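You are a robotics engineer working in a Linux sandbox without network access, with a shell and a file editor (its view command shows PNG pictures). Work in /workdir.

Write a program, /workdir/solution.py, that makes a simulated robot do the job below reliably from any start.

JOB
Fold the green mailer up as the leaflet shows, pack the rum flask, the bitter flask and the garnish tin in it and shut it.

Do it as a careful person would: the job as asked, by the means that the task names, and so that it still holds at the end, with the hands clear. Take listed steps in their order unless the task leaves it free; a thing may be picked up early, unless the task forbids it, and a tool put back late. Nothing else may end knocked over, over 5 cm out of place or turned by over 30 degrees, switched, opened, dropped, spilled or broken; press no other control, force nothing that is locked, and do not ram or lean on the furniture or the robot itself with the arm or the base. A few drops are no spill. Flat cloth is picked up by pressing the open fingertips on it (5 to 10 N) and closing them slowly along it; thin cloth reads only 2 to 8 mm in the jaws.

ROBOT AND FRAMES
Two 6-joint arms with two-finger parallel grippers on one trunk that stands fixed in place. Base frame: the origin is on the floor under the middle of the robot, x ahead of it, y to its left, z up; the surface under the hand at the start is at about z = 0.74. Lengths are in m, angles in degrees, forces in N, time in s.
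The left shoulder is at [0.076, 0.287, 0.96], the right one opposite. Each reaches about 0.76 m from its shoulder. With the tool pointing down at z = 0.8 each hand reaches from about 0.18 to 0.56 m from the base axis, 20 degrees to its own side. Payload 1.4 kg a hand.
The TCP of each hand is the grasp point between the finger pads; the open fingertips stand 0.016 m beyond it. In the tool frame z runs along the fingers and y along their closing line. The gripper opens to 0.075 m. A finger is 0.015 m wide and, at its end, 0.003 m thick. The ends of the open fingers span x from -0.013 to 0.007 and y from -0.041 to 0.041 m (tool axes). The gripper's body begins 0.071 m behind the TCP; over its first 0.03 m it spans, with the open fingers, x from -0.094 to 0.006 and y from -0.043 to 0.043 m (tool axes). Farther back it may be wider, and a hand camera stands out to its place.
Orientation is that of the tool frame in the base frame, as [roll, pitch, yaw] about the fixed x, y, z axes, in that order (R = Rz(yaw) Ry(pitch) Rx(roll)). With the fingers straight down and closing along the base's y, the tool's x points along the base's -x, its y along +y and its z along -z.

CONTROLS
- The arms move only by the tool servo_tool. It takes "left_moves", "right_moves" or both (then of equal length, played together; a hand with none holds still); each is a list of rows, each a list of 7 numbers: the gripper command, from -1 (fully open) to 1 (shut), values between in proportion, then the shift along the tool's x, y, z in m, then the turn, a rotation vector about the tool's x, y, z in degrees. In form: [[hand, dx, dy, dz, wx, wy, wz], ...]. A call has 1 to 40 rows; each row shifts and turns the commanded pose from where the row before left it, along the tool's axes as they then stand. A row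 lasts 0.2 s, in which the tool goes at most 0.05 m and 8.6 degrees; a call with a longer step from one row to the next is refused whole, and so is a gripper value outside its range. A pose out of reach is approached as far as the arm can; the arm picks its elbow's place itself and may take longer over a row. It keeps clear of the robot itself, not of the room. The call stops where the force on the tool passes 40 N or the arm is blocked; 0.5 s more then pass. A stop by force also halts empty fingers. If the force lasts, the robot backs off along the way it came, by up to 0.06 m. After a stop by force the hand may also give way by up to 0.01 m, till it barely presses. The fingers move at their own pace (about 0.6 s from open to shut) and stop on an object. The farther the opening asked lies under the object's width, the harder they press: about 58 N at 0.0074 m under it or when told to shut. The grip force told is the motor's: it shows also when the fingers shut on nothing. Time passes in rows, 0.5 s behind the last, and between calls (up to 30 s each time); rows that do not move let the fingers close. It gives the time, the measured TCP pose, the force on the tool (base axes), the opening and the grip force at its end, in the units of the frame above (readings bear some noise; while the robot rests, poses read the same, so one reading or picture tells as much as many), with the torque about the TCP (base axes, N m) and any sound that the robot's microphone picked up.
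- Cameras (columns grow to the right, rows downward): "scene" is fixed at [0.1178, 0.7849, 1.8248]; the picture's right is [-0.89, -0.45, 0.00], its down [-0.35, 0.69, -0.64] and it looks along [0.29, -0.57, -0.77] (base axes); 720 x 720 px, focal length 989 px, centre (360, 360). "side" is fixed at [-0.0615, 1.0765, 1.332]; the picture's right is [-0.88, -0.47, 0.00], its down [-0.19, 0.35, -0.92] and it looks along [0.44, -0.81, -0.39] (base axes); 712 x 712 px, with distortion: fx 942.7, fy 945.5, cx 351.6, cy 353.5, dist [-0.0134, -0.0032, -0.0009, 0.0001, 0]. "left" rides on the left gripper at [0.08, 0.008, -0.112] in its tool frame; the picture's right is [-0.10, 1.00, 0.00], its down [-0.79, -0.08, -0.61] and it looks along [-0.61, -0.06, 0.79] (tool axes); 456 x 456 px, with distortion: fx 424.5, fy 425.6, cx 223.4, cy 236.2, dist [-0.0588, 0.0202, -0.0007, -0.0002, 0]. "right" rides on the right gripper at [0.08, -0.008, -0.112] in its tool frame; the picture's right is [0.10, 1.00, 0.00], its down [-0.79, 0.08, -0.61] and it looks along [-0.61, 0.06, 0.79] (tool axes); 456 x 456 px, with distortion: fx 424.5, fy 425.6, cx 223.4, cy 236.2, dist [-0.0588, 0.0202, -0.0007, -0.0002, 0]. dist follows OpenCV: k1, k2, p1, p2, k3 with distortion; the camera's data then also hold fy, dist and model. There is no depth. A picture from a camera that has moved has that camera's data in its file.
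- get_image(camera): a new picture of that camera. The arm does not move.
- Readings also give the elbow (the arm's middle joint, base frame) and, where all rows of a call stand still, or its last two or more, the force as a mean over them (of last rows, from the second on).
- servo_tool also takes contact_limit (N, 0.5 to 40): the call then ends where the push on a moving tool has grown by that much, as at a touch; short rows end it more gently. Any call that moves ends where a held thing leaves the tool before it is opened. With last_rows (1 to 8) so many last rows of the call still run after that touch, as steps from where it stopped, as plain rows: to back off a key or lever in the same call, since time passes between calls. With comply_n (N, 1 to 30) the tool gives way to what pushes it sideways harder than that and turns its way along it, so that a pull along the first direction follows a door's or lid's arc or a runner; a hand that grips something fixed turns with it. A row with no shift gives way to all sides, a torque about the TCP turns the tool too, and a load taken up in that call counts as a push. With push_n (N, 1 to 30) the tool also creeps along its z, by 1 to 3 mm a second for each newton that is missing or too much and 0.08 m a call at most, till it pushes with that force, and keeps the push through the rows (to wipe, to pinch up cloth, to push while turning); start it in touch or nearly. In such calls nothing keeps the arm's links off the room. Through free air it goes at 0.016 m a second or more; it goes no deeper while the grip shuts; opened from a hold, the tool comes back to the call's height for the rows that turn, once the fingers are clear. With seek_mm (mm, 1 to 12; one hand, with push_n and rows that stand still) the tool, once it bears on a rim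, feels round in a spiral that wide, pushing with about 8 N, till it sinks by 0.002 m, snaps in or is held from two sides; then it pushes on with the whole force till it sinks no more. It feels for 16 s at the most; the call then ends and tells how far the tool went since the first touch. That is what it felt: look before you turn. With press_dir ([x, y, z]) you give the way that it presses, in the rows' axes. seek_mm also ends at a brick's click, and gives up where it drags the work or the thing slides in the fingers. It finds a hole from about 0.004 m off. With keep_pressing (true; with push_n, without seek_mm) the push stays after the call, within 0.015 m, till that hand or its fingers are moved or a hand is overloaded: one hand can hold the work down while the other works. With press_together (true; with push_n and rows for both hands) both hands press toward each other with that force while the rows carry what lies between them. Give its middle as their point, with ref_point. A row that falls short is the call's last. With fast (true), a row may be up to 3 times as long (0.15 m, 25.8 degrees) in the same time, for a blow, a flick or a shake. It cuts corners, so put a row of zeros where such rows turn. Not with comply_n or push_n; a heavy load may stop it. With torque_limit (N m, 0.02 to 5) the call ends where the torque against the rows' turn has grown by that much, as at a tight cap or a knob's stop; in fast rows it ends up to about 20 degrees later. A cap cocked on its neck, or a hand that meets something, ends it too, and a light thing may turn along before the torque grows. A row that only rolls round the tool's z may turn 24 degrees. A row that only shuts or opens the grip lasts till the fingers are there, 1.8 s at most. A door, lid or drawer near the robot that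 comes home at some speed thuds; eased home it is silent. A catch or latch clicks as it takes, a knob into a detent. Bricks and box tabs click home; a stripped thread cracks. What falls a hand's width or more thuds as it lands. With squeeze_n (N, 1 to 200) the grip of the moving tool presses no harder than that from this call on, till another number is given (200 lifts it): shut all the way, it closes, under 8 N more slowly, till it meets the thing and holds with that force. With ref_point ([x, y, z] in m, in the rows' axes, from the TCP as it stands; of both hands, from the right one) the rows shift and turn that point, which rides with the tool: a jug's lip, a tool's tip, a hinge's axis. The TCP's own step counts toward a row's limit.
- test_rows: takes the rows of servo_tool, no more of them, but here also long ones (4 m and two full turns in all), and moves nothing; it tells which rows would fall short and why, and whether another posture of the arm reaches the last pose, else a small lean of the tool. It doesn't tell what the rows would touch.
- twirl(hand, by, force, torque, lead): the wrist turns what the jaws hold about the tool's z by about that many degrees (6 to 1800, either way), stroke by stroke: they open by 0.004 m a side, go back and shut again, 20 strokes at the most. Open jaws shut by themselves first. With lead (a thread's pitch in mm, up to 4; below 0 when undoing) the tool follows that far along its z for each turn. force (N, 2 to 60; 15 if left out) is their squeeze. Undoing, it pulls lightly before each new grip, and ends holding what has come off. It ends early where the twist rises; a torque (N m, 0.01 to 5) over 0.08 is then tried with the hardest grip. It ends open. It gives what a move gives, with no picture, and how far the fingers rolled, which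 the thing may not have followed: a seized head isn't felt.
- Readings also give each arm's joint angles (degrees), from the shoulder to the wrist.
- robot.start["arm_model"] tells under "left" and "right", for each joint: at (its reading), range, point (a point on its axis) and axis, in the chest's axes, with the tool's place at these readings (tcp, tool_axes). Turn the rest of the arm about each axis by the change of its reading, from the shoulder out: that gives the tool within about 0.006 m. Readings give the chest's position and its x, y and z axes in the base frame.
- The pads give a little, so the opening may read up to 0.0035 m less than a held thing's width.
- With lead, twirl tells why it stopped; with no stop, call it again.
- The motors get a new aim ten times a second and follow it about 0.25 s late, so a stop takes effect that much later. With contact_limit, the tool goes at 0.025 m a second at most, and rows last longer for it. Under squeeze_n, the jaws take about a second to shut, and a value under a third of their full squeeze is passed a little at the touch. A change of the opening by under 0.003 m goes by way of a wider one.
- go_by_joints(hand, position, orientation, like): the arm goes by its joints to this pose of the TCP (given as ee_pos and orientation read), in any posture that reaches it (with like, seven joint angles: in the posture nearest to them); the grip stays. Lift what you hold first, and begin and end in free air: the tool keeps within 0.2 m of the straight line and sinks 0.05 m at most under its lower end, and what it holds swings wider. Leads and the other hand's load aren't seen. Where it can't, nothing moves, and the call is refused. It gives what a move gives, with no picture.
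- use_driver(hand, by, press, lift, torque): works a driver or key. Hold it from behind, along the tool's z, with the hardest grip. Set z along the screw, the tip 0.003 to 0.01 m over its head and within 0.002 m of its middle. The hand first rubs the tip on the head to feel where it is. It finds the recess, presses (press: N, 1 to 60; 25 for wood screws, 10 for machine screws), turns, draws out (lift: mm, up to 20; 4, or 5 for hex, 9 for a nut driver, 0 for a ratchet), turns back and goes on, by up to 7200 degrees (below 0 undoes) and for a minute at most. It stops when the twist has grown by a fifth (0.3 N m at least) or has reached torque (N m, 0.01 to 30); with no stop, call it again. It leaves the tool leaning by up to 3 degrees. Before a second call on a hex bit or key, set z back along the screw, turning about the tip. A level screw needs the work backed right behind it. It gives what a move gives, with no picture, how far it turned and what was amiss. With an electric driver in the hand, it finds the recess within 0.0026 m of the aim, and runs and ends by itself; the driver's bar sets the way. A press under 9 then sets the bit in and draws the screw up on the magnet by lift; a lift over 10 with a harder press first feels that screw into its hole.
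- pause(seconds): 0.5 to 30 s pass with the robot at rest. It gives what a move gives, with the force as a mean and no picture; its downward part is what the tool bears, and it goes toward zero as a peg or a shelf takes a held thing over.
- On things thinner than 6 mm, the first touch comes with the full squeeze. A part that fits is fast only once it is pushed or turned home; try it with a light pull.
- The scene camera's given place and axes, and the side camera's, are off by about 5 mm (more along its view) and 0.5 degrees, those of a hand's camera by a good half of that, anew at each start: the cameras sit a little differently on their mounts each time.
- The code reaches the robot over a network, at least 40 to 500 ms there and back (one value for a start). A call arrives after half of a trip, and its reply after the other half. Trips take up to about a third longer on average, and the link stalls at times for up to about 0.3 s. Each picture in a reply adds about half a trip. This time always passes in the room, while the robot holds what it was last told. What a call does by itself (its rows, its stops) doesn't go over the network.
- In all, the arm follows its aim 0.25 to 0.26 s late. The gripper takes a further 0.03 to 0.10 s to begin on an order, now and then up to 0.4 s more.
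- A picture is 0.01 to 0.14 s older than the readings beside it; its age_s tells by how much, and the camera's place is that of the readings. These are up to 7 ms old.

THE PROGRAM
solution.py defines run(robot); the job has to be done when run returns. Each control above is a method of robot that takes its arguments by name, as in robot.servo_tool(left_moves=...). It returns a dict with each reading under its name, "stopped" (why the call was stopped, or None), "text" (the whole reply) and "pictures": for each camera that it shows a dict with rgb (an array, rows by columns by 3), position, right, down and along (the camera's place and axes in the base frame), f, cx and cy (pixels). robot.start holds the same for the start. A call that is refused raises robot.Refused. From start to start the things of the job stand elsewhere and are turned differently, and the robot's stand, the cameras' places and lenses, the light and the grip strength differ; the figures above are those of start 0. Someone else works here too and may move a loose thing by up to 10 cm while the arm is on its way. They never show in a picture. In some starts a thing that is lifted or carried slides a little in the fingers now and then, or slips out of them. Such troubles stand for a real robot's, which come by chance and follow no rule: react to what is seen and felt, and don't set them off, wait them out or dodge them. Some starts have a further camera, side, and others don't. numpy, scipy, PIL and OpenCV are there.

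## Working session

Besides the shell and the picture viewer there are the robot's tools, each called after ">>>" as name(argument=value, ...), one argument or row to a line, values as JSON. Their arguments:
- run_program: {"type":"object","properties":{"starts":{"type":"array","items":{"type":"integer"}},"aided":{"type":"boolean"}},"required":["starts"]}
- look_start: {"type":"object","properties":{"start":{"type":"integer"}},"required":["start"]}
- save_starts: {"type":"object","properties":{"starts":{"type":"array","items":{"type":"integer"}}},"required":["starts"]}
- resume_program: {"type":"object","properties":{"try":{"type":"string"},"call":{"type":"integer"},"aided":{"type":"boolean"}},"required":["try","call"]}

Start 0 reads:
clock: 0.0
left_ee_pos: [0.2496, 0.1104, 1.0226]
left_orientation: [-179.5, 0.0, 179.8]
left_wrist_force: [0.6, -0.8, 0.5]
left_torque: [-0.03, 0.0, 0.0]
left_gripper_width: 0.075
left_finger_force: 0.1
left_joint angles: [38.9, 6.7, 0.0, 87.9, 85.2, 89.6, 38.7]
left_elbow: [0.1001, 0.269, 1.2216]
right_ee_pos: [0.3602, -0.1596, 0.9529]
right_orientation: [179.9, -0.3, -179.9]
right_wrist_force: [-1.5, 0.1, -1.5]
right_torque: [-0.01, 0.03, 0.01]
right_gripper_width: 0.0746
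right_finger_force: 0.1
right_joint angles: [22.1, 22.4, 0.0, 83.8, 74.0, 89.8, 22.0]
right_elbow: [0.1715, -0.2545, 1.2023]
chest position: [-0.0001, -0.0001, 0.96]
chest axes: [[1.0, 0.0, 0.0], [0.0, 1.0, 0.0], [0.0, 0.0, 1.0]]
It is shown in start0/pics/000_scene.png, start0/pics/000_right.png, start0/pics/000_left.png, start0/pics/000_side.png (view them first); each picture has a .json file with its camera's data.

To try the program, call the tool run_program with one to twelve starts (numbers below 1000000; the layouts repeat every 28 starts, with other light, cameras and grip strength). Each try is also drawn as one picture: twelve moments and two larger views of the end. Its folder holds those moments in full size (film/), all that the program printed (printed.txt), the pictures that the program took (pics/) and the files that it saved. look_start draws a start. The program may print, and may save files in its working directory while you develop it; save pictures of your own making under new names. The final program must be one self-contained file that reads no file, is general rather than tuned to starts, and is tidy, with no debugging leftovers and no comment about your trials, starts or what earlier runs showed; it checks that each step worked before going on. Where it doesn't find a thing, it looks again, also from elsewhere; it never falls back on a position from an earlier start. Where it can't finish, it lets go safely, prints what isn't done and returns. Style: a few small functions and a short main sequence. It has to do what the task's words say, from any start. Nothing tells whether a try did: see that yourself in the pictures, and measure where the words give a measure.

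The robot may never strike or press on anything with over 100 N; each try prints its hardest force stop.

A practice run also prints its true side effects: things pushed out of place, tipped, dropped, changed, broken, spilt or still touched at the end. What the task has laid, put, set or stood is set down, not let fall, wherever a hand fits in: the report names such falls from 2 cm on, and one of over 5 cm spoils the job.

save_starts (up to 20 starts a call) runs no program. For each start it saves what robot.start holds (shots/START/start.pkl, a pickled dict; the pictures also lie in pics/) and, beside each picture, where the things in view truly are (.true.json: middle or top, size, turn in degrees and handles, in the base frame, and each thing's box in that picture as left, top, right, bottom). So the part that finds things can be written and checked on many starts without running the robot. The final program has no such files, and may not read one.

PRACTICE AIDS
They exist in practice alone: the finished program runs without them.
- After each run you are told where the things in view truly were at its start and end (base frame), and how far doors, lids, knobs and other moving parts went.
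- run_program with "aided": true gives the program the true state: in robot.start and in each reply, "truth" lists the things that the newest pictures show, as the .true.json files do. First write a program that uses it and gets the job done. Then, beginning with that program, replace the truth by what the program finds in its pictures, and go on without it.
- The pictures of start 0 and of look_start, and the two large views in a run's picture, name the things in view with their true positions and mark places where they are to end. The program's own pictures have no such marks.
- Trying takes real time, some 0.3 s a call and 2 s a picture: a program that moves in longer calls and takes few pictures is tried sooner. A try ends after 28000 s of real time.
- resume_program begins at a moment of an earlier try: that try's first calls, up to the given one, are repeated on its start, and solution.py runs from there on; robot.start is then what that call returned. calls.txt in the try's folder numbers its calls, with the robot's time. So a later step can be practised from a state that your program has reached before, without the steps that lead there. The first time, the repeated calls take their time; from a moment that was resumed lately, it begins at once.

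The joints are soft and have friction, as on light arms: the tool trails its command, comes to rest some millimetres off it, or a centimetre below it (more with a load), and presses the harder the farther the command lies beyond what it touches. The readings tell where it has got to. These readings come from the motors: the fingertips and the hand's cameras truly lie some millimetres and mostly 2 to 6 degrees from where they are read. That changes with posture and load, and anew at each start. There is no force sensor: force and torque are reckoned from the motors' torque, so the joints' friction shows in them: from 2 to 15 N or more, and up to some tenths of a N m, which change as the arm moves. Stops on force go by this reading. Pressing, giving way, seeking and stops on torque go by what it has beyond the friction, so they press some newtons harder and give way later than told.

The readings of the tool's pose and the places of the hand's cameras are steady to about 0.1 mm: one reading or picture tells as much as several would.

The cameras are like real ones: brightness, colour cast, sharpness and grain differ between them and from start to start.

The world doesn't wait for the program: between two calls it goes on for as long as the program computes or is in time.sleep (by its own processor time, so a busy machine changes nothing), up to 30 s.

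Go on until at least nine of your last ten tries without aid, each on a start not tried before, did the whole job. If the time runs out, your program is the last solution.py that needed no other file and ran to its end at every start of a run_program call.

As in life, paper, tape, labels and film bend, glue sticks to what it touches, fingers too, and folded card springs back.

```bash
cd /workdir; ls -laR . | head -60; for f in start0/pics/*.json; do echo $f; cat $f; echo; done
```

```text
.:
total 16
drwxr-xr-x  4 agent agent 4096 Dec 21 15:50 .
drwxr-xr-x 22 root  root  4096 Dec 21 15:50 ..
drwxr-xr-x  2 agent agent 4096 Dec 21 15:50 pics
drwxr-xr-x  3 agent agent 4096 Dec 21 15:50 start0

./pics:
total 8
drwxr-xr-x 2 agent agent 4096 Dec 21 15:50 .
drwxr-xr-x 4 agent agent 4096 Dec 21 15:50 ..

./start0:
total 12
drwxr-xr-x 3 agent agent 4096 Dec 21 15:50 .
drwxr-xr-x 4 agent agent 4096 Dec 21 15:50 ..
drwxr-xr-x 2 agent agent 4096 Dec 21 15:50 pics

./start0/pics:
total 1896
drwxr-xr-x 2 agent agent   4096 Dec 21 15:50 .
drwxr-xr-x 3 agent agent   4096 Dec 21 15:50 ..
-rw-r--r-- 1 agent agent    278 Jan  1  1970 000_left.json
-rw-r--r-- 1 agent agent 273418 Jan  1  1970 000_left.png
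-rw-r--r-- 1 agent agent    277 Jan  1  1970 000_right.json
-rw-r--r-- 1 agent agent 259529 Jan  1  1970 000_right.png
-rw-r--r-- 1 agent agent    199 Jan  1  1970 000_scene.json
-rw-r--r-- 1 agent agent 713079 Jan  1  1970 000_scene.png
-rw-r--r-- 1 agent agent    275 Jan  1  1970 000_side.json
-rw-r--r-- 1 agent agent 660194 Jan  1  1970 000_side.png
start0/pics/000_left.json
{"position": [0.1699, 0.1201, 1.1341], "right": [0.1005, 0.995, -0.0085], "down": [0.787, -0.0743, 0.6124], "along": [0.6087, -0.0682, -0.7905], "f": 424.5, "cx": 223.4, "cy": 236.2, "fy": 425.6, "dist": [-0.0588, 0.0202, -0.0007, -0.0002, 0], "model": "radial", "age_s": 0.043}
start0/pics/000_right.json
{"position": [0.2796, -0.168, 1.0644], "right": [-0.0999, 0.995, 0.0024], "down": [0.7895, 0.0777, 0.6087], "along": [0.6055, 0.0627, -0.7933], "f": 424.5, "cx": 223.4, "cy": 236.2, "fy": 425.6, "dist": [-0.0588, 0.0202, -0.0007, -0.0002, 0], "model": "radial", "age_s": 0.026}
start0/pics/000_scene.json
{"position": [0.1178, 0.7849, 1.8248], "right": [-0.8916, -0.4528, 0.0], "down": [-0.3492, 0.6877, -0.6364], "along": [0.2882, -0.5675, -0.7713], "f": 989.1, "cx": 360.0, "cy": 360.0, "age_s": 0.105}
start0/pics/000_side.json
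{"position": [-0.0615, 1.0765, 1.332], "right": [-0.88, -0.475, 0.0], "down": [-0.1867, 0.3459, -0.9195], "along": [0.4368, -0.8092, -0.393], "f": 942.7, "cx": 351.6, "cy": 353.5, "fy": 945.5, "dist": [-0.0134, -0.0032, -0.0009, 0.0001, 0], "model": "radial", "age_s": 0.094}
```

View /workdir/start0/pics/000_scene.png

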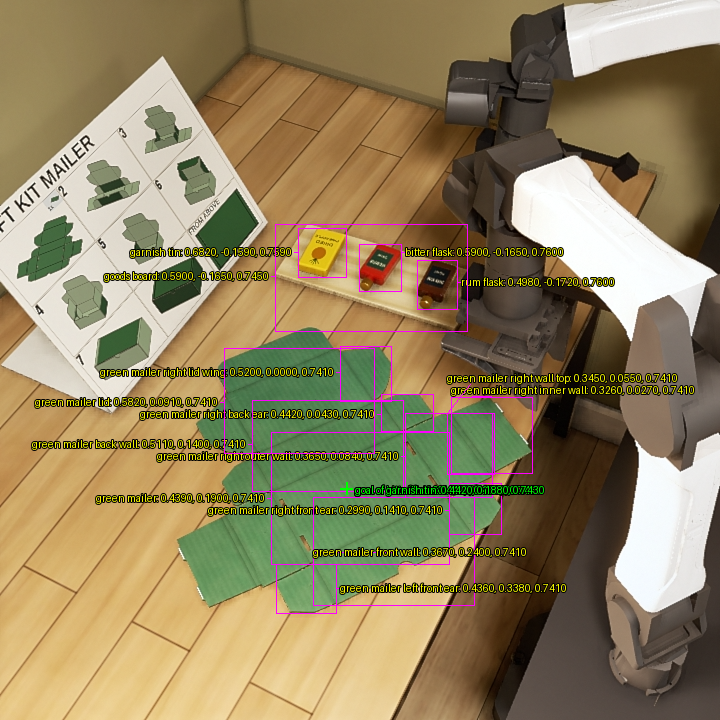

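View /workdir/start0/pics/000_right.png

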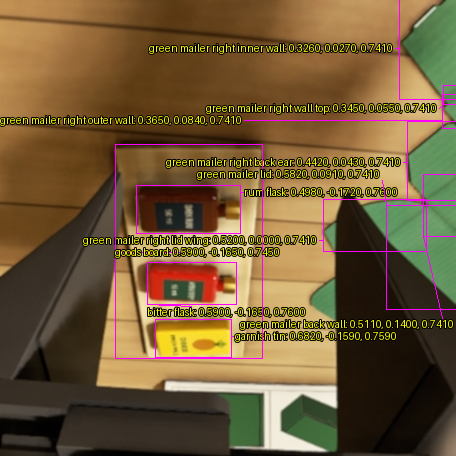

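View /workdir/start0/pics/000_left.png

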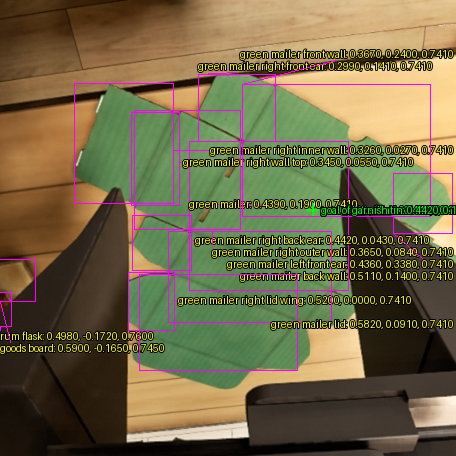

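View /workdir/start0/pics/000_side.png

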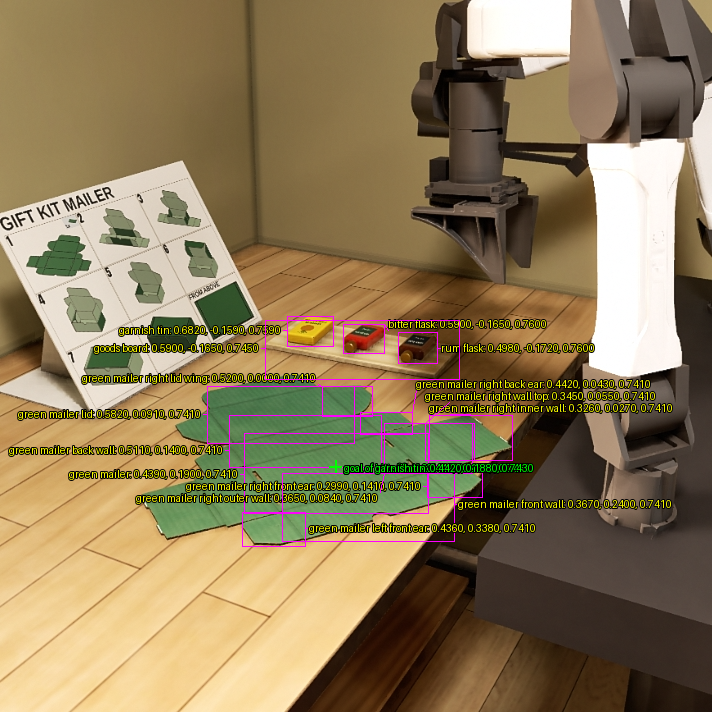

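>>> save_starts(
  starts=[0,1,2,3,4,5,6,7,8,9,10,11,12,13,14,15,16,17,18,19],
)

```text
shots/0: start.pkl, pics/000_scene.true.json, pics/000_right.true.json, pics/000_left.true.json, pics/000_side.true.json
shots/1: start.pkl, pics/000_scene.true.json, pics/000_right.true.json, pics/000_left.true.json, pics/000_side.true.json
shots/2: start.pkl, pics/000_scene.true.json, pics/000_right.true.json, pics/000_left.true.json, pics/000_side.true.json
shots/3: start.pkl, pics/000_scene.true.json, pics/000_right.true.json, pics/000_left.true.json, pics/000_side.true.json
shots/4: start.pkl, pics/000_scene.true.json, pics/000_right.true.json, pics/000_left.true.json, pics/000_side.true.json
shots/5: start.pkl, pics/000_scene.true.json, pics/000_right.true.json, pics/000_left.true.json, pics/000_side.true.json
shots/6: start.pkl, pics/000_scene.true.json, pics/000_right.true.json, pics/000_left.true.json, pics/000_side.true.json
shots/7: start.pkl, pics/000_scene.true.json, pics/000_right.true.json, pics/000_left.true.json, pics/000_side.true.json
shots/8: start.pkl, pics/000_scene.true.json, pics/000_right.true.json, pics/000_left.true.json, pics/000_side.true.json
shots/9: start.pkl, pics/000_scene.true.json, pics/000_right.true.json, pics/000_left.true.json, pics/000_side.true.json
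shots/10: start.pkl, pics/000_scene.true.json, pics/000_right.true.json, pics/000_left.true.json, pics/000_side.true.json
shots/11: start.pkl, pics/000_scene.true.json, pics/000_right.true.json, pics/000_left.true.json, pics/000_side.true.json
shots/12: start.pkl, pics/000_scene.true.json, pics/000_right.true.json, pics/000_left.true.json, pics/000_side.true.json
shots/13: start.pkl, pics/000_scene.true.json, pics/000_right.true.json, pics/000_left.true.json, pics/000_side.true.json
shots/14: start.pkl, pics/000_scene.true.json, pics/000_right.true.json, pics/000_left.true.json, pics/000_side.true.json
shots/15: start.pkl, pics/000_scene.true.json, pics/000_right.true.json, pics/000_left.true.json, pics/000_side.true.json
shots/16: start.pkl, pics/000_scene.true.json, pics/000_right.true.json, pics/000_left.true.json, pics/000_side.true.json
shots/17: start.pkl, pics/000_scene.true.json, pics/000_right.true.json, pics/000_left.true.json, pics/000_side.true.json
shots/18: start.pkl, pics/000_scene.true.json, pics/000_right.true.json, pics/000_left.true.json, pics/000_side.true.json
shots/19: start.pkl, pics/000_scene.true.json, pics/000_right.true.json, pics/000_left.true.json, pics/000_side.true.json
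```

>>> save_starts(
  starts=[20,21,22,23,24,25,26,27],
)

```text
shots/20: start.pkl, pics/000_scene.true.json, pics/000_right.true.json, pics/000_left.true.json, pics/000_side.true.json
shots/21: start.pkl, pics/000_scene.true.json, pics/000_right.true.json, pics/000_left.true.json, pics/000_side.true.json
shots/22: start.pkl, pics/000_scene.true.json, pics/000_right.true.json, pics/000_left.true.json, pics/000_side.true.json
shots/23: start.pkl, pics/000_scene.true.json, pics/000_right.true.json, pics/000_left.true.json, pics/000_side.true.json
shots/24: start.pkl, pics/000_scene.true.json, pics/000_right.true.json, pics/000_left.true.json, pics/000_side.true.json
shots/25: start.pkl, pics/000_scene.true.json, pics/000_right.true.json, pics/000_left.true.json, pics/000_side.true.json
shots/26: start.pkl, pics/000_scene.true.json, pics/000_right.true.json, pics/000_left.true.json, pics/000_side.true.json
shots/27: start.pkl, pics/000_scene.true.json, pics/000_right.true.json, pics/000_left.true.json, pics/000_side.true.json
```

```bash
cd /workdir; ls shots/0 shots/0/pics; python3 -c "
import json
d=json.load(open('shots/0/pics/000_scene.true.json'))
for t in (d if isinstance(d,list) else d.items()): print(t)
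"; python3 -c "
import pickle
d=pickle.load(open('shots/0/start.pkl','rb'))
for k,v in d.items():
    if k=='pictures':
        print({c:{kk:(vv.shape if hasattr(vv,'shape') else vv) for kk,vv in p.items()} for c,p in v.items()})
    else: print(k,v)
"; nproc; free -g; python3 -V; pip list 2>/dev/null
```

```text
shots/0:
pics
start.pkl

shots/0/pics:
000_left.json
000_left.png
000_left.true.json
000_right.json
000_right.png
000_right.true.json
000_scene.json
000_scene.png
000_scene.true.json
000_side.json
000_side.png
000_side.true.json
('time_s', 0.0)
('things', [{'name': 'green mailer', 'centre': [0.439, 0.19, 0.741], 'size': [0.196, 0.113, 0.003], 'yaw': -125.0, 'tilt': 0, 'foot_top_z': [0.74, 0.743], 'box': [271, 432, 449, 564]}, {'name': 'rum flask', 'centre': [0.498, -0.172, 0.76], 'size': [0.042, 0.088, 0.02], 'yaw': 4.0, 'tilt': 0, 'foot_top_z': [0.75, 0.77], 'box': [417, 260, 457, 309]}, {'name': 'green mailer inside', 'top': [0.442, 0.188, 0.743], 'size': [0.152, 0.086], 'yaw': -125.0}, {'name': 'bitter flask', 'centre': [0.59, -0.165, 0.76], 'size': [0.042, 0.088, 0.02], 'yaw': 0.0, 'tilt': 0, 'foot_top_z': [0.75, 0.77], 'box': [359, 244, 401, 291]}, {'name': 'garnish tin', 'centre': [0.682, -0.159, 0.759], 'size': [0.048, 0.085, 0.018], 'yaw': 7.0, 'tilt': 0, 'foot_top_z': [0.75, 0.768], 'box': [298, 228, 346, 277]}, {'name': 'green mailer right inner wall', 'centre': [0.326, 0.027, 0.741], 'handles': [[0.312, 0.008, 0.741]], 'moves': 'turns', 'axis': [-0.82, 0.57, 0.0], 'pivot': [0.343, 0.052, 0.741], 'now': 0.0, 'shut_open': [90.0, 0.0], 'box': [451, 397, 532, 473]}, {'name': 'green mailer right front ear', 'centre': [0.299, 0.141, 0.741], 'handles': [[0.291, 0.123, 0.741]], 'moves': 'turns', 'axis': [-0.82, 0.57, 0.0], 'pivot': [0.312, 0.163, 0.741], 'now':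 -0.0, 'shut_open': [90.0, 0.0], 'box': [449, 483, 501, 534]}, {'name': 'green mailer right wall top', 'centre': [0.345, 0.055, 0.741], 'moves': 'turns', 'axis': [-0.82, 0.57, 0.0], 'pivot': [0.347, 0.058, 0.741], 'now': 0.0, 'shut_open': [90.0, 0.0], 'box': [447, 413, 494, 474]}, {'name': 'green mailer right back ear', 'centre': [0.442, 0.043, 0.741], 'handles': [[0.428, 0.029, 0.741]], 'moves': 'turns', 'axis': [-0.82, 0.57, 0.0], 'pivot': [0.458, 0.062, 0.741], 'now': 0.0, 'shut_open': [90.0, 0.0], 'box': [381, 394, 433, 431]}, {'name': 'green mailer right outer wall', 'centre': [0.365, 0.084, 0.741], 'moves': 'turns', 'axis': [-0.82, 0.57, 0.0], 'pivot': [0.383, 0.11, 0.741], 'now': -0.0, 'shut_open': [90.0, 0.0], 'box': [405, 413, 492, 497]}, {'name': 'green mailer right lid wing', 'centre': [0.52, 0.0, 0.741], 'handles': [[0.516, -0.025, 0.741]], 'moves': 'turns', 'axis': [-0.82, 0.57, 0.0], 'pivot': [0.531, 0.021, 0.741], 'now': 0.0, 'shut_open': [90.0, 0.0], 'box': [340, 346, 391, 401]}, {'name': 'goods board', 'centre': [0.59, -0.165, 0.745], 'size': [0.12, 0.29, 0.01], 'yaw': -86.0, 'tilt': 0, 'foot_top_z': [0.74, 0.75], 'box': [275, 224, 467, 331]}, {'name': 'green mailer front wall', 'centre': [0.367, 0.24, 0.741], 'moves': 'turns', 'axis': [0.57, 0.82, 0.0], 'pivot': [0.392, 0.223, 0.741], 'now': 0.0, 'shut_open': [90.0, 0.0], 'box': [313, 497, 474, 605]}, {'name': 'green mailer back wall', 'centre': [0.511, 0.14, 0.741], 'moves': 'turns', 'axis': [-0.57, -0.82, 0.0], 'pivot': [0.485, 0.158, 0.741], 'now': -0.0, 'shut_open': [90.0, 0.0], 'box': [252, 400, 403, 491]}, {'name': 'green mailer lid', 'centre': [0.582, 0.091, 0.741], 'moves': 'turns', 'axis': [-0.57, -0.82, 0.0], 'pivot': [0.537, 0.123, 0.741], 'now': -0.0, 'shut_open': [90.0, 0.0], 'box': [224, 348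, 374, 453]}, {'name': 'green mailer left front ear', 'centre': [0.436, 0.338, 0.741], 'handles': [[0.45, 0.352, 0.741]], 'moves': 'turns', 'axis': [0.82, -0.57, 0.0], 'pivot': [0.42, 0.319, 0.741], 'now': -0.0, 'shut_open': [90.0, 0.0], 'box': [276, 564, 336, 613]}])
stopped None
text clock: 0.0
left_ee_pos: [0.2496, 0.1104, 1.0226]
left_orientation: [-179.5, 0.0, 179.8]
left_wrist_force: [0.6, -0.8, 0.5]
left_torque: [-0.03, 0.0, 0.0]
left_gripper_width: 0.075
left_finger_force: 0.1
left_joint angles: [38.9, 6.7, 0.0, 87.9, 85.2, 89.6, 38.7]
left_elbow: [0.1001, 0.269, 1.2216]
right_ee_pos: [0.3602, -0.1596, 0.9529]
right_orientation: [179.9, -0.3, -179.9]
right_wrist_force: [-1.5, 0.1, -1.5]
right_torque: [-0.01, 0.03, 0.01]
right_gripper_width: 0.0746
right_finger_force: 0.1
right_joint angles: [22.1, 22.4, 0.0, 83.8, 74.0, 89.8, 22.0]
right_elbow: [0.1715, -0.2545, 1.2023]
chest position: [-0.0001, -0.0001, 0.96]
chest axes: [[1.0, 0.0, 0.0], [0.0, 1.0, 0.0], [0.0, 0.0, 1.0]]
clock 0.0
left_ee_pos [0.2496, 0.1104, 1.0226]
left_orientation [-179.5, 0.0, 179.8]
left_wrist_force [0.6, -0.8, 0.5]
left_torque [-0.03, 0.0, 0.0]
left_gripper_width 0.075
left_finger_force 0.1
left_joint angles [38.9, 6.7, 0.0, 87.9, 85.2, 89.6, 38.7]
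left_elbow [0.1001, 0.269, 1.2216]
right_ee_pos [0.3602, -0.1596, 0.9529]
right_orientation [179.9, -0.3, -179.9]
right_wrist_force [-1.5, 0.1, -1.5]
right_torque [-0.01, 0.03, 0.01]
right_gripper_width 0.0746
right_finger_force 0.1
right_joint angles [22.1, 22.4, 0.0, 83.8, 74.0, 89.8, 22.0]
right_elbow [0.1715, -0.2545, 1.2023]
chest position [-0.0001, -0.0001, 0.96]
chest axes [[1.0, 0.0, 0.0], [0.0, 1.0, 0.0], [0.0, 0.0, 1.0]]
{'scene': {'position': (3,), 'right': (3,), 'down': (3,), 'along': (3,), 'f': 989.1, 'cx': 360.0, 'cy': 360.0, 'age_s': 0.105, 'rgb': (720, 720, 3)}, 'right': {'position': (3,), 'right': (3,), 'down': (3,), 'along': (3,), 'f': 424.5, 'cx': 223.4, 'cy': 236.2, 'fy': 425.6, 'dist': (5,), 'model': 'radial', 'age_s': 0.026, 'rgb': (456, 456, 3)}, 'left': {'position': (3,), 'right': (3,), 'down': (3,), 'along': (3,), 'f': 424.5, 'cx': 223.4, 'cy': 236.2, 'fy': 425.6, 'dist': (5,), 'model': 'radial', 'age_s': 0.043, 'rgb': (456, 456, 3)}, 'side': {'position': (3,), 'right': (3,), 'down': (3,), 'along': (3,), 'f': 942.7, 'cx': 351.6, 'cy': 353.5, 'fy': 945.5, 'dist': (5,), 'model': 'radial', 'age_s': 0.094, 'rgb': (712, 712, 3)}}
arm_model {'left': {'at': [38.89, 6.66, 0.0, 87.87, 85.17, 89.57, 38.69], 'range': [[-148.0, 173.0], [-88.0, 118.0], [0.0, 0.0], [2.0, 175.0], [-88.0, 88.0], [2.0, 178.0], [-118.0, 118.0]], 'point': [[0.06, 0.3, -0.0409], [0.0756, 0.2874, 0.0], [0.0756, 0.2874, 0.0], [0.0994, 0.2682, 0.2622], [0.2932, 0.1119, 0.3027], [0.3242, 0.0869, 0.2289], [0.2935, 0.1114, 0.1934]], 'axis': [[0.0, 0.0, -1.0], [0.6278, 0.7784, 0.0], [0.0, 0.0, 0.0], [0.6278, 0.7784, 0.0], [0.6278, 0.7784, 0.0], [0.7784, -0.6278, 0.0054], [0.0005, 0.0092, 1.0]], 'slides': [False, False, False, False, False, False, False], 'tcp': [0.2494, 0.1103, 0.0624], 'tool_axes':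 [[-1.0, 0.0035, 0.0004], [0.0035, 1.0, -0.0092], [-0.0005, -0.0092, -1.0]]}, 'right': {'at': [22.11, 22.42, 0.0, 83.82, 73.98, 89.82, 22.01], 'range': [[-148.0, 173.0], [-88.0, 118.0], [0.0, 0.0], [2.0, 175.0], [-88.0, 88.0], [2.0, 178.0], [-118.0, 118.0]], 'point': [[0.06, -0.3, -0.0409], [0.0785, -0.2924, 0.0], [0.0785, -0.2924, 0.0], [0.1718, -0.2545, 0.244], [0.4053, -0.1597, 0.2331], [0.4416, -0.1449, 0.1589], [0.4048, -0.1598, 0.1238]], 'axis': [[0.0, 0.0, 1.0], [-0.3765, 0.9264, 0.0], [0.0, 0.0, 0.0], [-0.3765, 0.9264, 0.0], [-0.3765, 0.9264, 0.0], [-0.9264, -0.3765, 0.004], [-0.0048, 0.0014, -1.0]], 'slides': [False, False, False, False, False, False, False], 'tcp': [0.3602, -0.1597, -0.007], 'tool_axes': [[-1.0, -0.0019, 0.0048], [-0.0019, 1.0, 0.0014], [-0.0048, 0.0014, -1.0]]}}
2
               total        used        free      shared  buff/cache   available
Mem:               3           0           3           0           0           3
Swap:              0           0           0
Python 3.13.15
```

```bash
cd /workdir; python3 -c "
import json,glob
for s in range(28):
    th={}
    for f in glob.glob(f'shots/{s}/pics/*.true.json'):
        for t in json.load(open(f))['things']: th[t['name']]=t
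    m=th['green mailer']
    print(s,len(glob.glob(f'shots/{s}/pics/*.true.json')),m['centre'],m['size'],m['yaw'],'| in',th.get('green mailer inside',{}).get('size'),'| board',th['goods board']['centre'],th['goods board']['yaw'], [ (n,th[n]['centre'][:2],th[n]['yaw']) for n in th if 'mailer' not in n and 'board' not in n])
"
python3 -c "
import json,glob
th={}
for f in glob.glob(f'shots/*/pics/*.true.json'):
    for t in json.load(open(f))['things']: th.setdefault(t['name'],[]).append(t)
for n in th: print(n,len(th[n]),set(tuple(t.get('size',[])) for t in th[n]))
"; python3 -c "import numpy,scipy,cv2,PIL;print(numpy.__version__,scipy.__version__,cv2.__version__,PIL.__version__)"; python3 -c "import matplotlib"; python3 -c "import mujoco"; which gcc g++
```

```text
0 4 [0.439, 0.19, 0.741] [0.196, 0.113, 0.003] -125.0 | in [0.152, 0.086] | board [0.59, -0.165, 0.745] -86.0 [('rum flask', [0.498, -0.172], 4.0), ('bitter flask', [0.59, -0.165], 0.0), ('garnish tin', [0.682, -0.159], 7.0)]
green mailer 112 {(0.196, 0.113, 0.003)}
rum flask 112 {(0.042, 0.088, 0.02)}
green mailer inside 112 {(0.152, 0.086)}
bitter flask 112 {(0.042, 0.088, 0.02)}
garnish tin 112 {(0.048, 0.085, 0.018)}
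green mailer right front ear 100 {()}
green mailer right outer wall 100 {()}
goods board 52 {(0.12, 0.29, 0.01)}
green mailer front wall 100 {()}
green mailer right wall top 88 {()}
green mailer right inner wall 92 {()}
green mailer right back ear 76 {()}
green mailer back wall 112 {()}
green mailer left front ear 100 {()}
green mailer left outer wall 96 {()}
green mailer right lid wing 52 {()}
green mailer left wall top 64 {()}
green mailer left back ear 52 {()}
green mailer lid 44 {()}
green mailer tuck flap 20 {()}
green mailer left lid wing 32 {()}
green mailer left inner wall 48 {()}
2.3.5 1.16.1 4.12.0 12.3.0Traceback (most recent call last):
  File "<string>", line 8, in <module>
    print(s,len(glob.glob(f'shots/{s}/pics/*.true.json')),m['centre'],m['size'],m['yaw'],'| in',th.get('green mailer inside',{}).get('size'),'| board',th['goods board']['centre'],th['goods board']['yaw'], [ (n,th[n]['centre'][:2],th[n]['yaw']) for n in th if 'mailer' not in n and 'board' not in n])
                                                                                                                                                       ~~^^^^^^^^^^^^^^^
KeyError: 'goods board'
Traceback (most recent call last):
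  File "<string>", line 1, in <module>
    import matplotlib
ModuleNotFoundError: No module named 'matplotlib'
which: no gcc in (/usr/local/sbin:/usr/local/bin:/usr/sbin:/usr/bin:/sbin:/bin)
which: no g++ in (/usr/local/sbin:/usr/local/bin:/usr/sbin:/usr/bin:/sbin:/bin)
```

```bash
cd /workdir; python3 -c "
from PIL import Image
W=Image.new('RGB',(7*360,4*360))
for s in range(28):
    W.paste(Image.open(f'shots/{s}/pics/000_scene.png').resize((360,360)),((s%7)*360,(s//7)*360))
W.save('/tmp/all.png')
"
```

```text
(no output)
```

View /tmp/all.png

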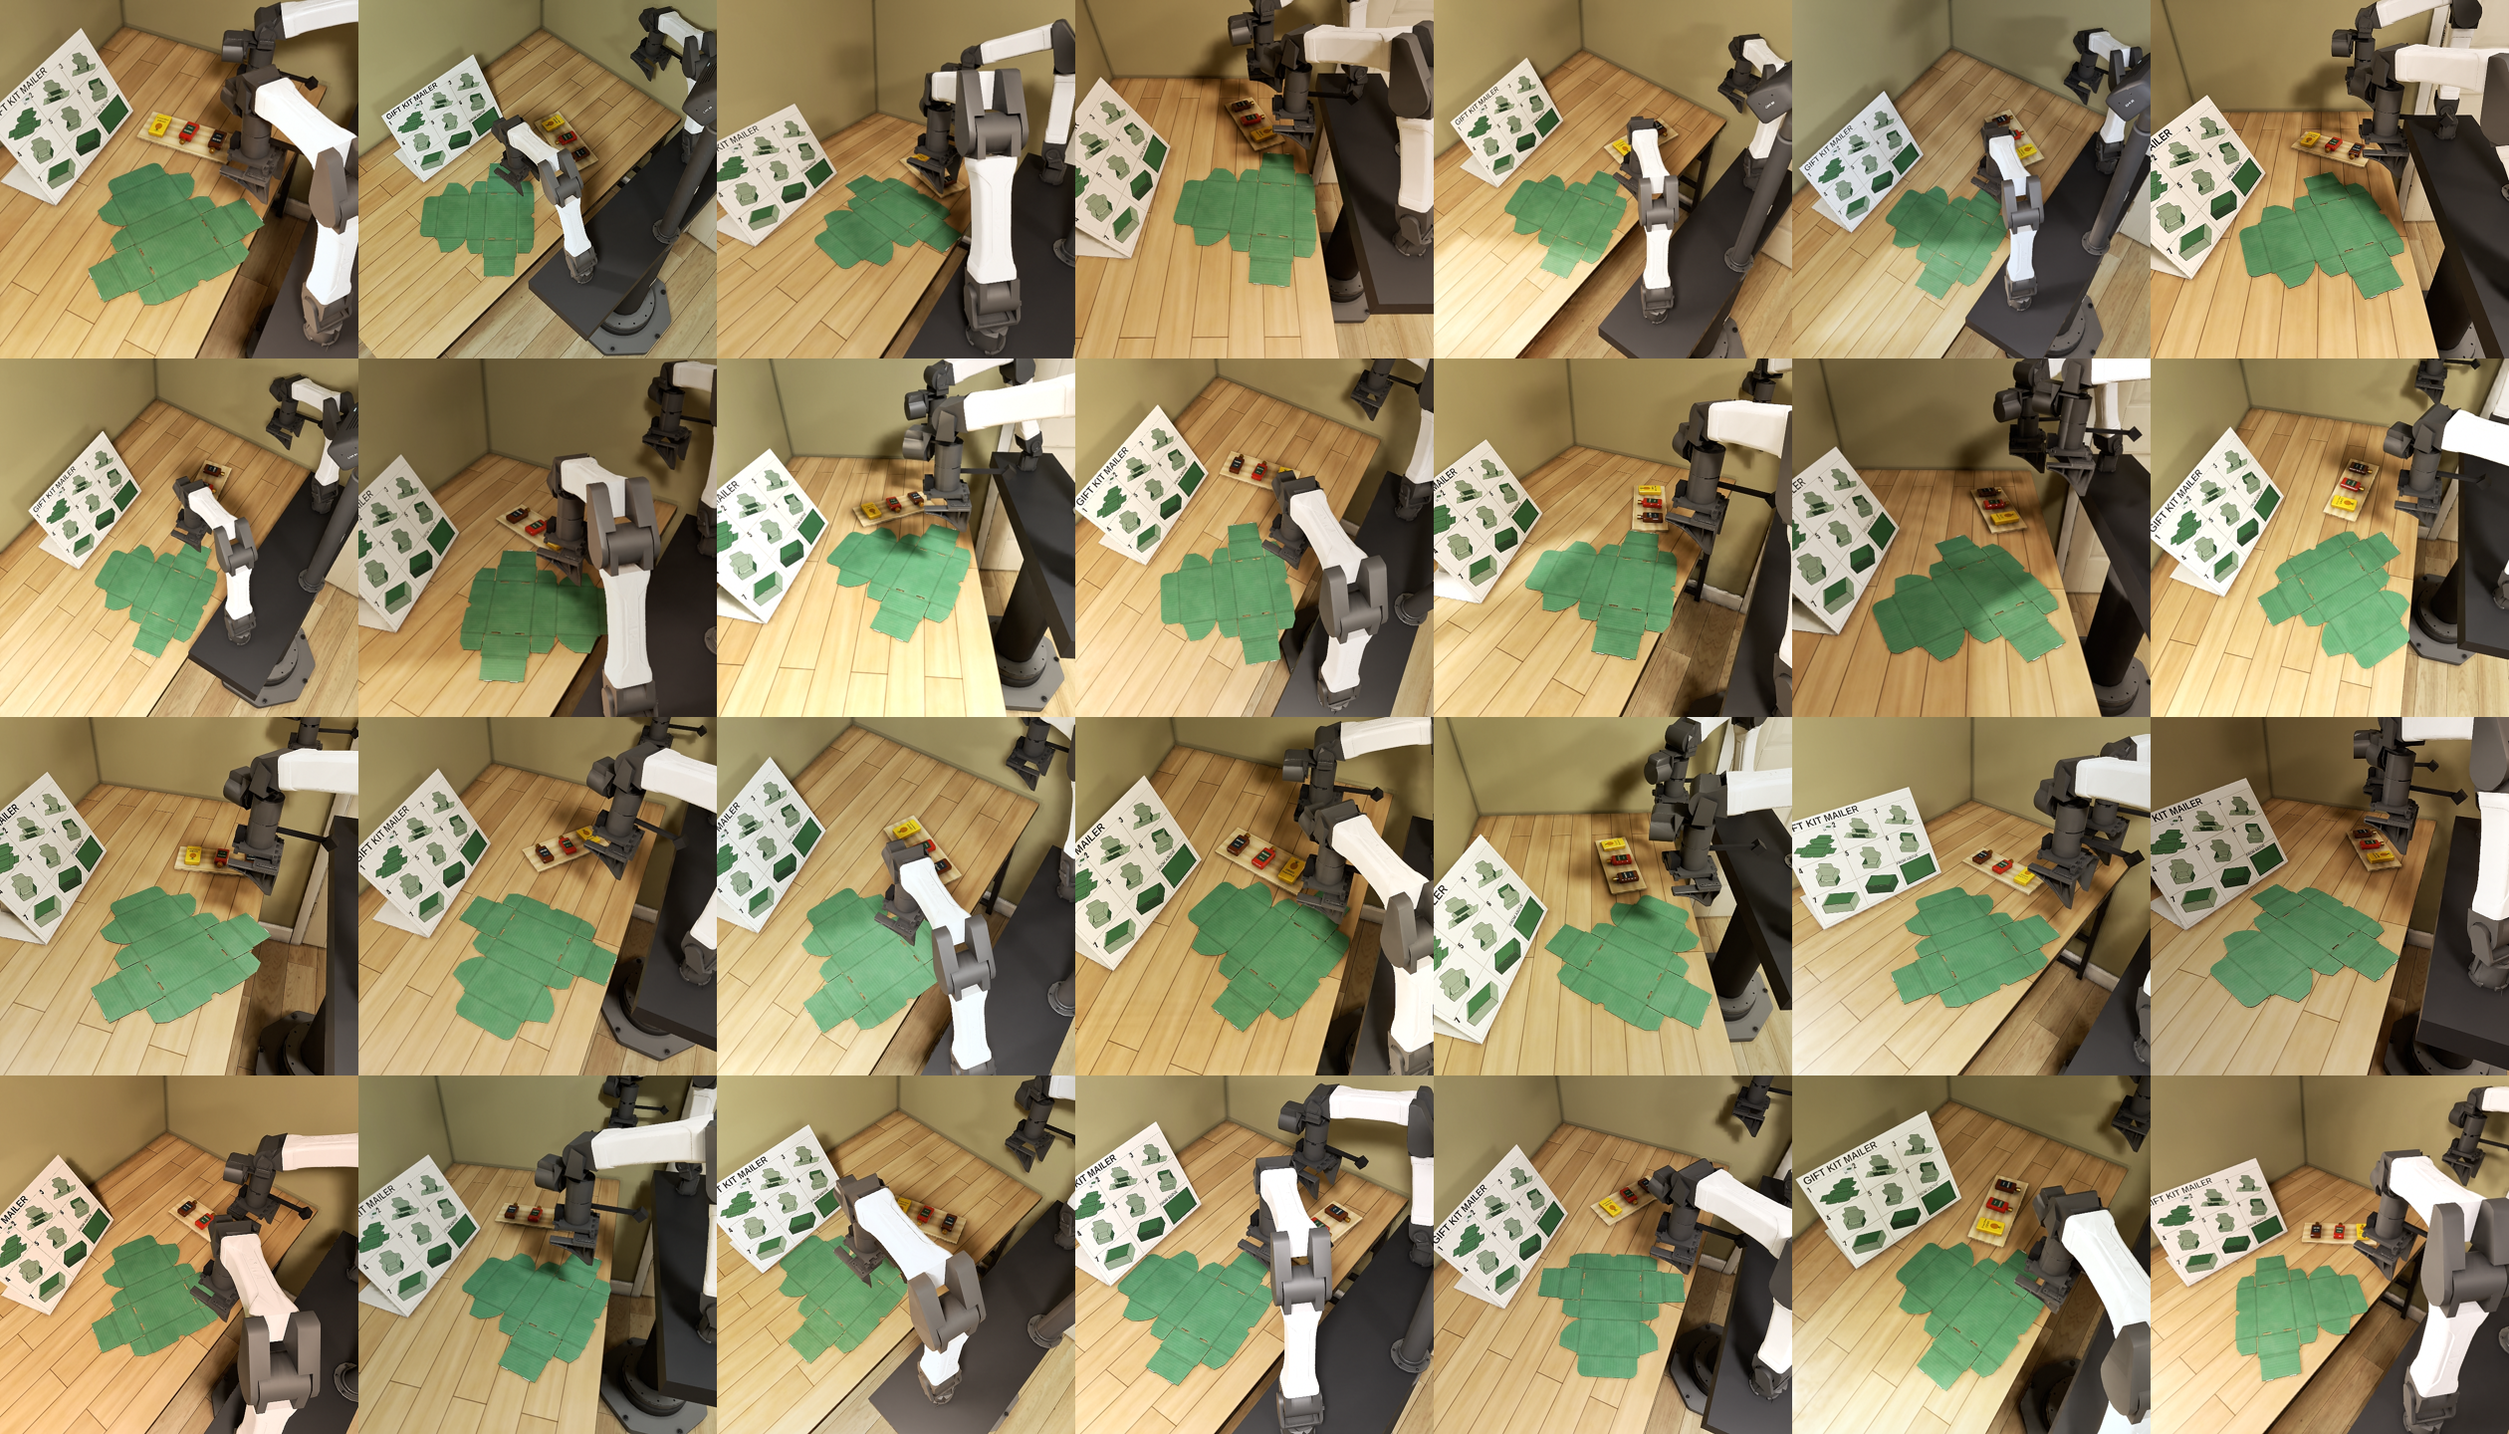

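```bash
cd /workdir; python3 -c "
import json,glob
for s in range(28):
    th={}
    for f in glob.glob(f'shots/{s}/pics/*.true.json'):
        for t in json.load(open(f))['things']: th[t['name']]=t
    m=th['green mailer']
    b=th.get('goods board',{})
    print(s,len(glob.glob(f'shots/{s}/pics/*.true.json')),m['centre'],m['yaw'],'| board',b.get('centre'),b.get('yaw'), [ (n[:3],th[n]['centre'][:2],th[n]['yaw']) for n in sorted(th) if 'mailer' not in n and 'board' not in n])
"; python3 -c "import mujoco; print(mujoco.__version__)"; python3 -c "
import importlib.metadata as m
print(sorted(d.metadata['Name'] for d in m.distributions()))"
```

```text
0 4 [0.439, 0.19, 0.741] -125.0 | board [0.59, -0.165, 0.745] -86.0 [('bit', [0.59, -0.165], 0.0), ('gar', [0.682, -0.159], 7.0), ('rum', [0.498, -0.172], 4.0)]
1 4 [0.439, 0.292, 0.741] -46.0 | board None None [('bit', [0.494, -0.116], -19.0), ('gar', [0.583, -0.141], -12.0), ('rum', [0.405, -0.092], -15.0)]
2 4 [0.461, -0.016, 0.741] -11.0 | board [0.467, -0.258, 0.745] -116.0 [('bit', [0.467, -0.258], -30.0), ('gar', [0.55, -0.298], -23.0), ('rum', [0.384, -0.218], -26.0)]
3 4 [0.349, 0.117, 0.741] -96.0 | board [0.41, -0.277, 0.745] 24.0 [('bit', [0.41, -0.277], 110.0), ('gar', [0.372, -0.194], 117.0), ('rum', [0.448, -0.361], 114.0)]
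4 4 [0.481, 0.122, 0.741] -76.0 | board None None [('bit', [0.542, -0.316], 69.0), ('gar', [0.569, -0.228], 76.0), ('rum', [0.515, -0.404], 73.0)]
5 4 [0.351, 0.167, 0.741] -86.0 | board [0.444, -0.321, 0.745] 59.0 [('bit', [0.444, -0.321], 145.0), ('gar', [0.365, -0.274], 152.0), ('rum', [0.523, -0.368], 149.0)]
6 4 [0.396, -0.02, 0.741] -69.0 | board [0.424, -0.388, 0.745] -116.0 [('bit', [0.424, -0.388], -30.0), ('gar', [0.506, -0.429], -23.0), ('rum', [0.341, -0.348], -26.0)]
7 4 [0.339, 0.252, 0.741] -80.0 | board None None [('bit', [0.496, -0.209], 96.0), ('gar', [0.479, -0.119], 103.0), ('rum', [0.513, -0.299], 100.0)]
8 4 [0.469, 0.047, 0.741] 117.0 | board None None [('bit', [0.573, -0.274], 161.0), ('gar', [0.484, -0.25], 168.0), ('rum', [0.662, -0.298], 165.0)]
9 4 [0.444, 0.153, 0.741] -111.0 | board [0.547, -0.164, 0.745] -62.0 [('bit', [0.547, -0.164], 24.0), ('gar', [0.628, -0.121], 31.0), ('rum', [0.465, -0.207], 28.0)]
10 4 [0.383, 0.12, 0.741] -52.0 | board None None [('bit', [0.576, -0.289], -175.0), ('gar', [0.485, -0.303], -168.0), ('rum', [0.667, -0.275], -171.0)]
11 4 [0.461, 0.036, 0.741] -74.0 | board None None [('bit', [0.564, -0.335], -70.0), ('gar', [0.601, -0.419], -63.0), ('rum', [0.527, -0.25], -66.0)]
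12 4 [0.47, 0.171, 0.741] -60.0 | board [0.438, -0.213, 0.745] 15.0 [('bit', [0.438, -0.213], 101.0), ('gar', [0.415, -0.124], 108.0), ('rum', [0.461, -0.302], 105.0)]
13 4 [0.526, 0.268, 0.741] 45.0 | board None None [('bit', [0.529, -0.098], 77.0), ('gar', [0.543, -0.007], 84.0), ('rum', [0.515, -0.189], 81.0)]
14 4 [0.475, 0.188, 0.741] -130.0 | board None None [('bit', [0.482, -0.225], 4.0), ('gar', [0.573, -0.213], 11.0), ('rum', [0.391, -0.238], 8.0)]
15 4 [0.462, 0.293, 0.741] -4.0 | board None None [('bit', [0.512, -0.088], -132.0), ('gar', [0.455, -0.16], -125.0), ('rum', [0.569, -0.016], -128.0)]
16 4 [0.4, 0.126, 0.741] -111.0 | board None None [('bit', [0.519, -0.281], -32.0), ('gar', [0.6, -0.324], -25.0), ('rum', [0.437, -0.239], -28.0)]
17 4 [0.386, 0.057, 0.741] -110.0 | board [0.537, -0.226, 0.745] 75.0 [('bit', [0.537, -0.226], 161.0), ('gar', [0.448, -0.203], 168.0), ('rum', [0.626, -0.25], 165.0)]
18 4 [0.511, 0.282, 0.741] 147.0 | board [0.501, -0.154, 0.745] -169.0 [('bit', [0.501, -0.154], -83.0), ('gar', [0.518, -0.244], -76.0), ('rum', [0.484, -0.063], -79.0)]
19 4 [0.485, 0.241, 0.741] -112.0 | board [0.66, -0.11, 0.745] 89.0 [('bit', [0.66, -0.11], 175.0), ('gar', [0.568, -0.108], -178.0), ('rum', [0.752, -0.112], 179.0)]
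20 4 [0.459, 0.158, 0.741] -22.0 | board [0.428, -0.301, 0.745] 33.0 [('bit', [0.428, -0.301], 119.0), ('gar', [0.378, -0.224], 126.0), ('rum', [0.478, -0.378], 123.0)]
21 4 [0.473, 0.105, 0.741] -113.0 | board [0.578, -0.251, 0.745] 86.0 [('bit', [0.578, -0.251], 172.0), ('gar', [0.486, -0.245], 179.0), ('rum', [0.67, -0.257], 176.0)]
22 4 [0.417, 0.207, 0.741] -105.0 | board None None [('bit', [0.575, -0.186], 176.0), ('gar', [0.483, -0.186], -177.0), ('rum', [0.667, -0.187], 180.0)]
23 4 [0.43, 0.259, 0.741] -86.0 | board None None [('bit', [0.482, -0.13], 16.0), ('gar', [0.569, -0.098], 23.0), ('rum', [0.396, -0.161], 20.0)]
24 4 [0.449, 0.115, 0.741] -84.0 | board [0.383, -0.318, 0.745] -8.0 [('bit', [0.383, -0.318], 78.0), ('gar', [0.396, -0.227], 85.0), ('rum', [0.371, -0.41], 82.0)]
25 4 [0.514, 0.134, 0.741] 20.0 | board None None [('bit', [0.597, -0.238], 56.0), ('gar', [0.644, -0.158], 63.0), ('rum', [0.551, -0.317], 60.0)]
26 4 [0.434, 0.072, 0.741] -97.0 | board None None [('bit', [0.585, -0.27], 97.0), ('gar', [0.567, -0.18], 104.0), ('rum', [0.603, -0.36], 101.0)]
27 4 [0.563, 0.234, 0.741] 140.0 | board None None [('bit', [0.618, -0.175], -149.0), ('gar', [0.543, -0.228], -142.0), ('rum', [0.693, -0.122], -145.0)]
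3.10.0
['PyOpenGL', 'absl-py', 'etils', 'fsspec', 'glfw', 'importlib_resources', 'mujoco', 'numpy', 'opencv-python-headless', 'pillow', 'scipy', 'typing_extensions', 'zipp']
```

```bash
cd /workdir; python3 -c "
from PIL import Image
a=Image.open('shots/26/pics/000_scene.png').crop((0,60,330,440)).resize((990,1140),Image.LANCZOS)
b=Image.open('shots/0/pics/000_side.png').crop((0,150,280,420)).resize((1120,1080),Image.LANCZOS)
W=Image.new('RGB',(2110,1140));W.paste(a,(0,0));W.paste(b,(990,0));W.save('/tmp/leaf.png')
"
```

```text
(no output)
```

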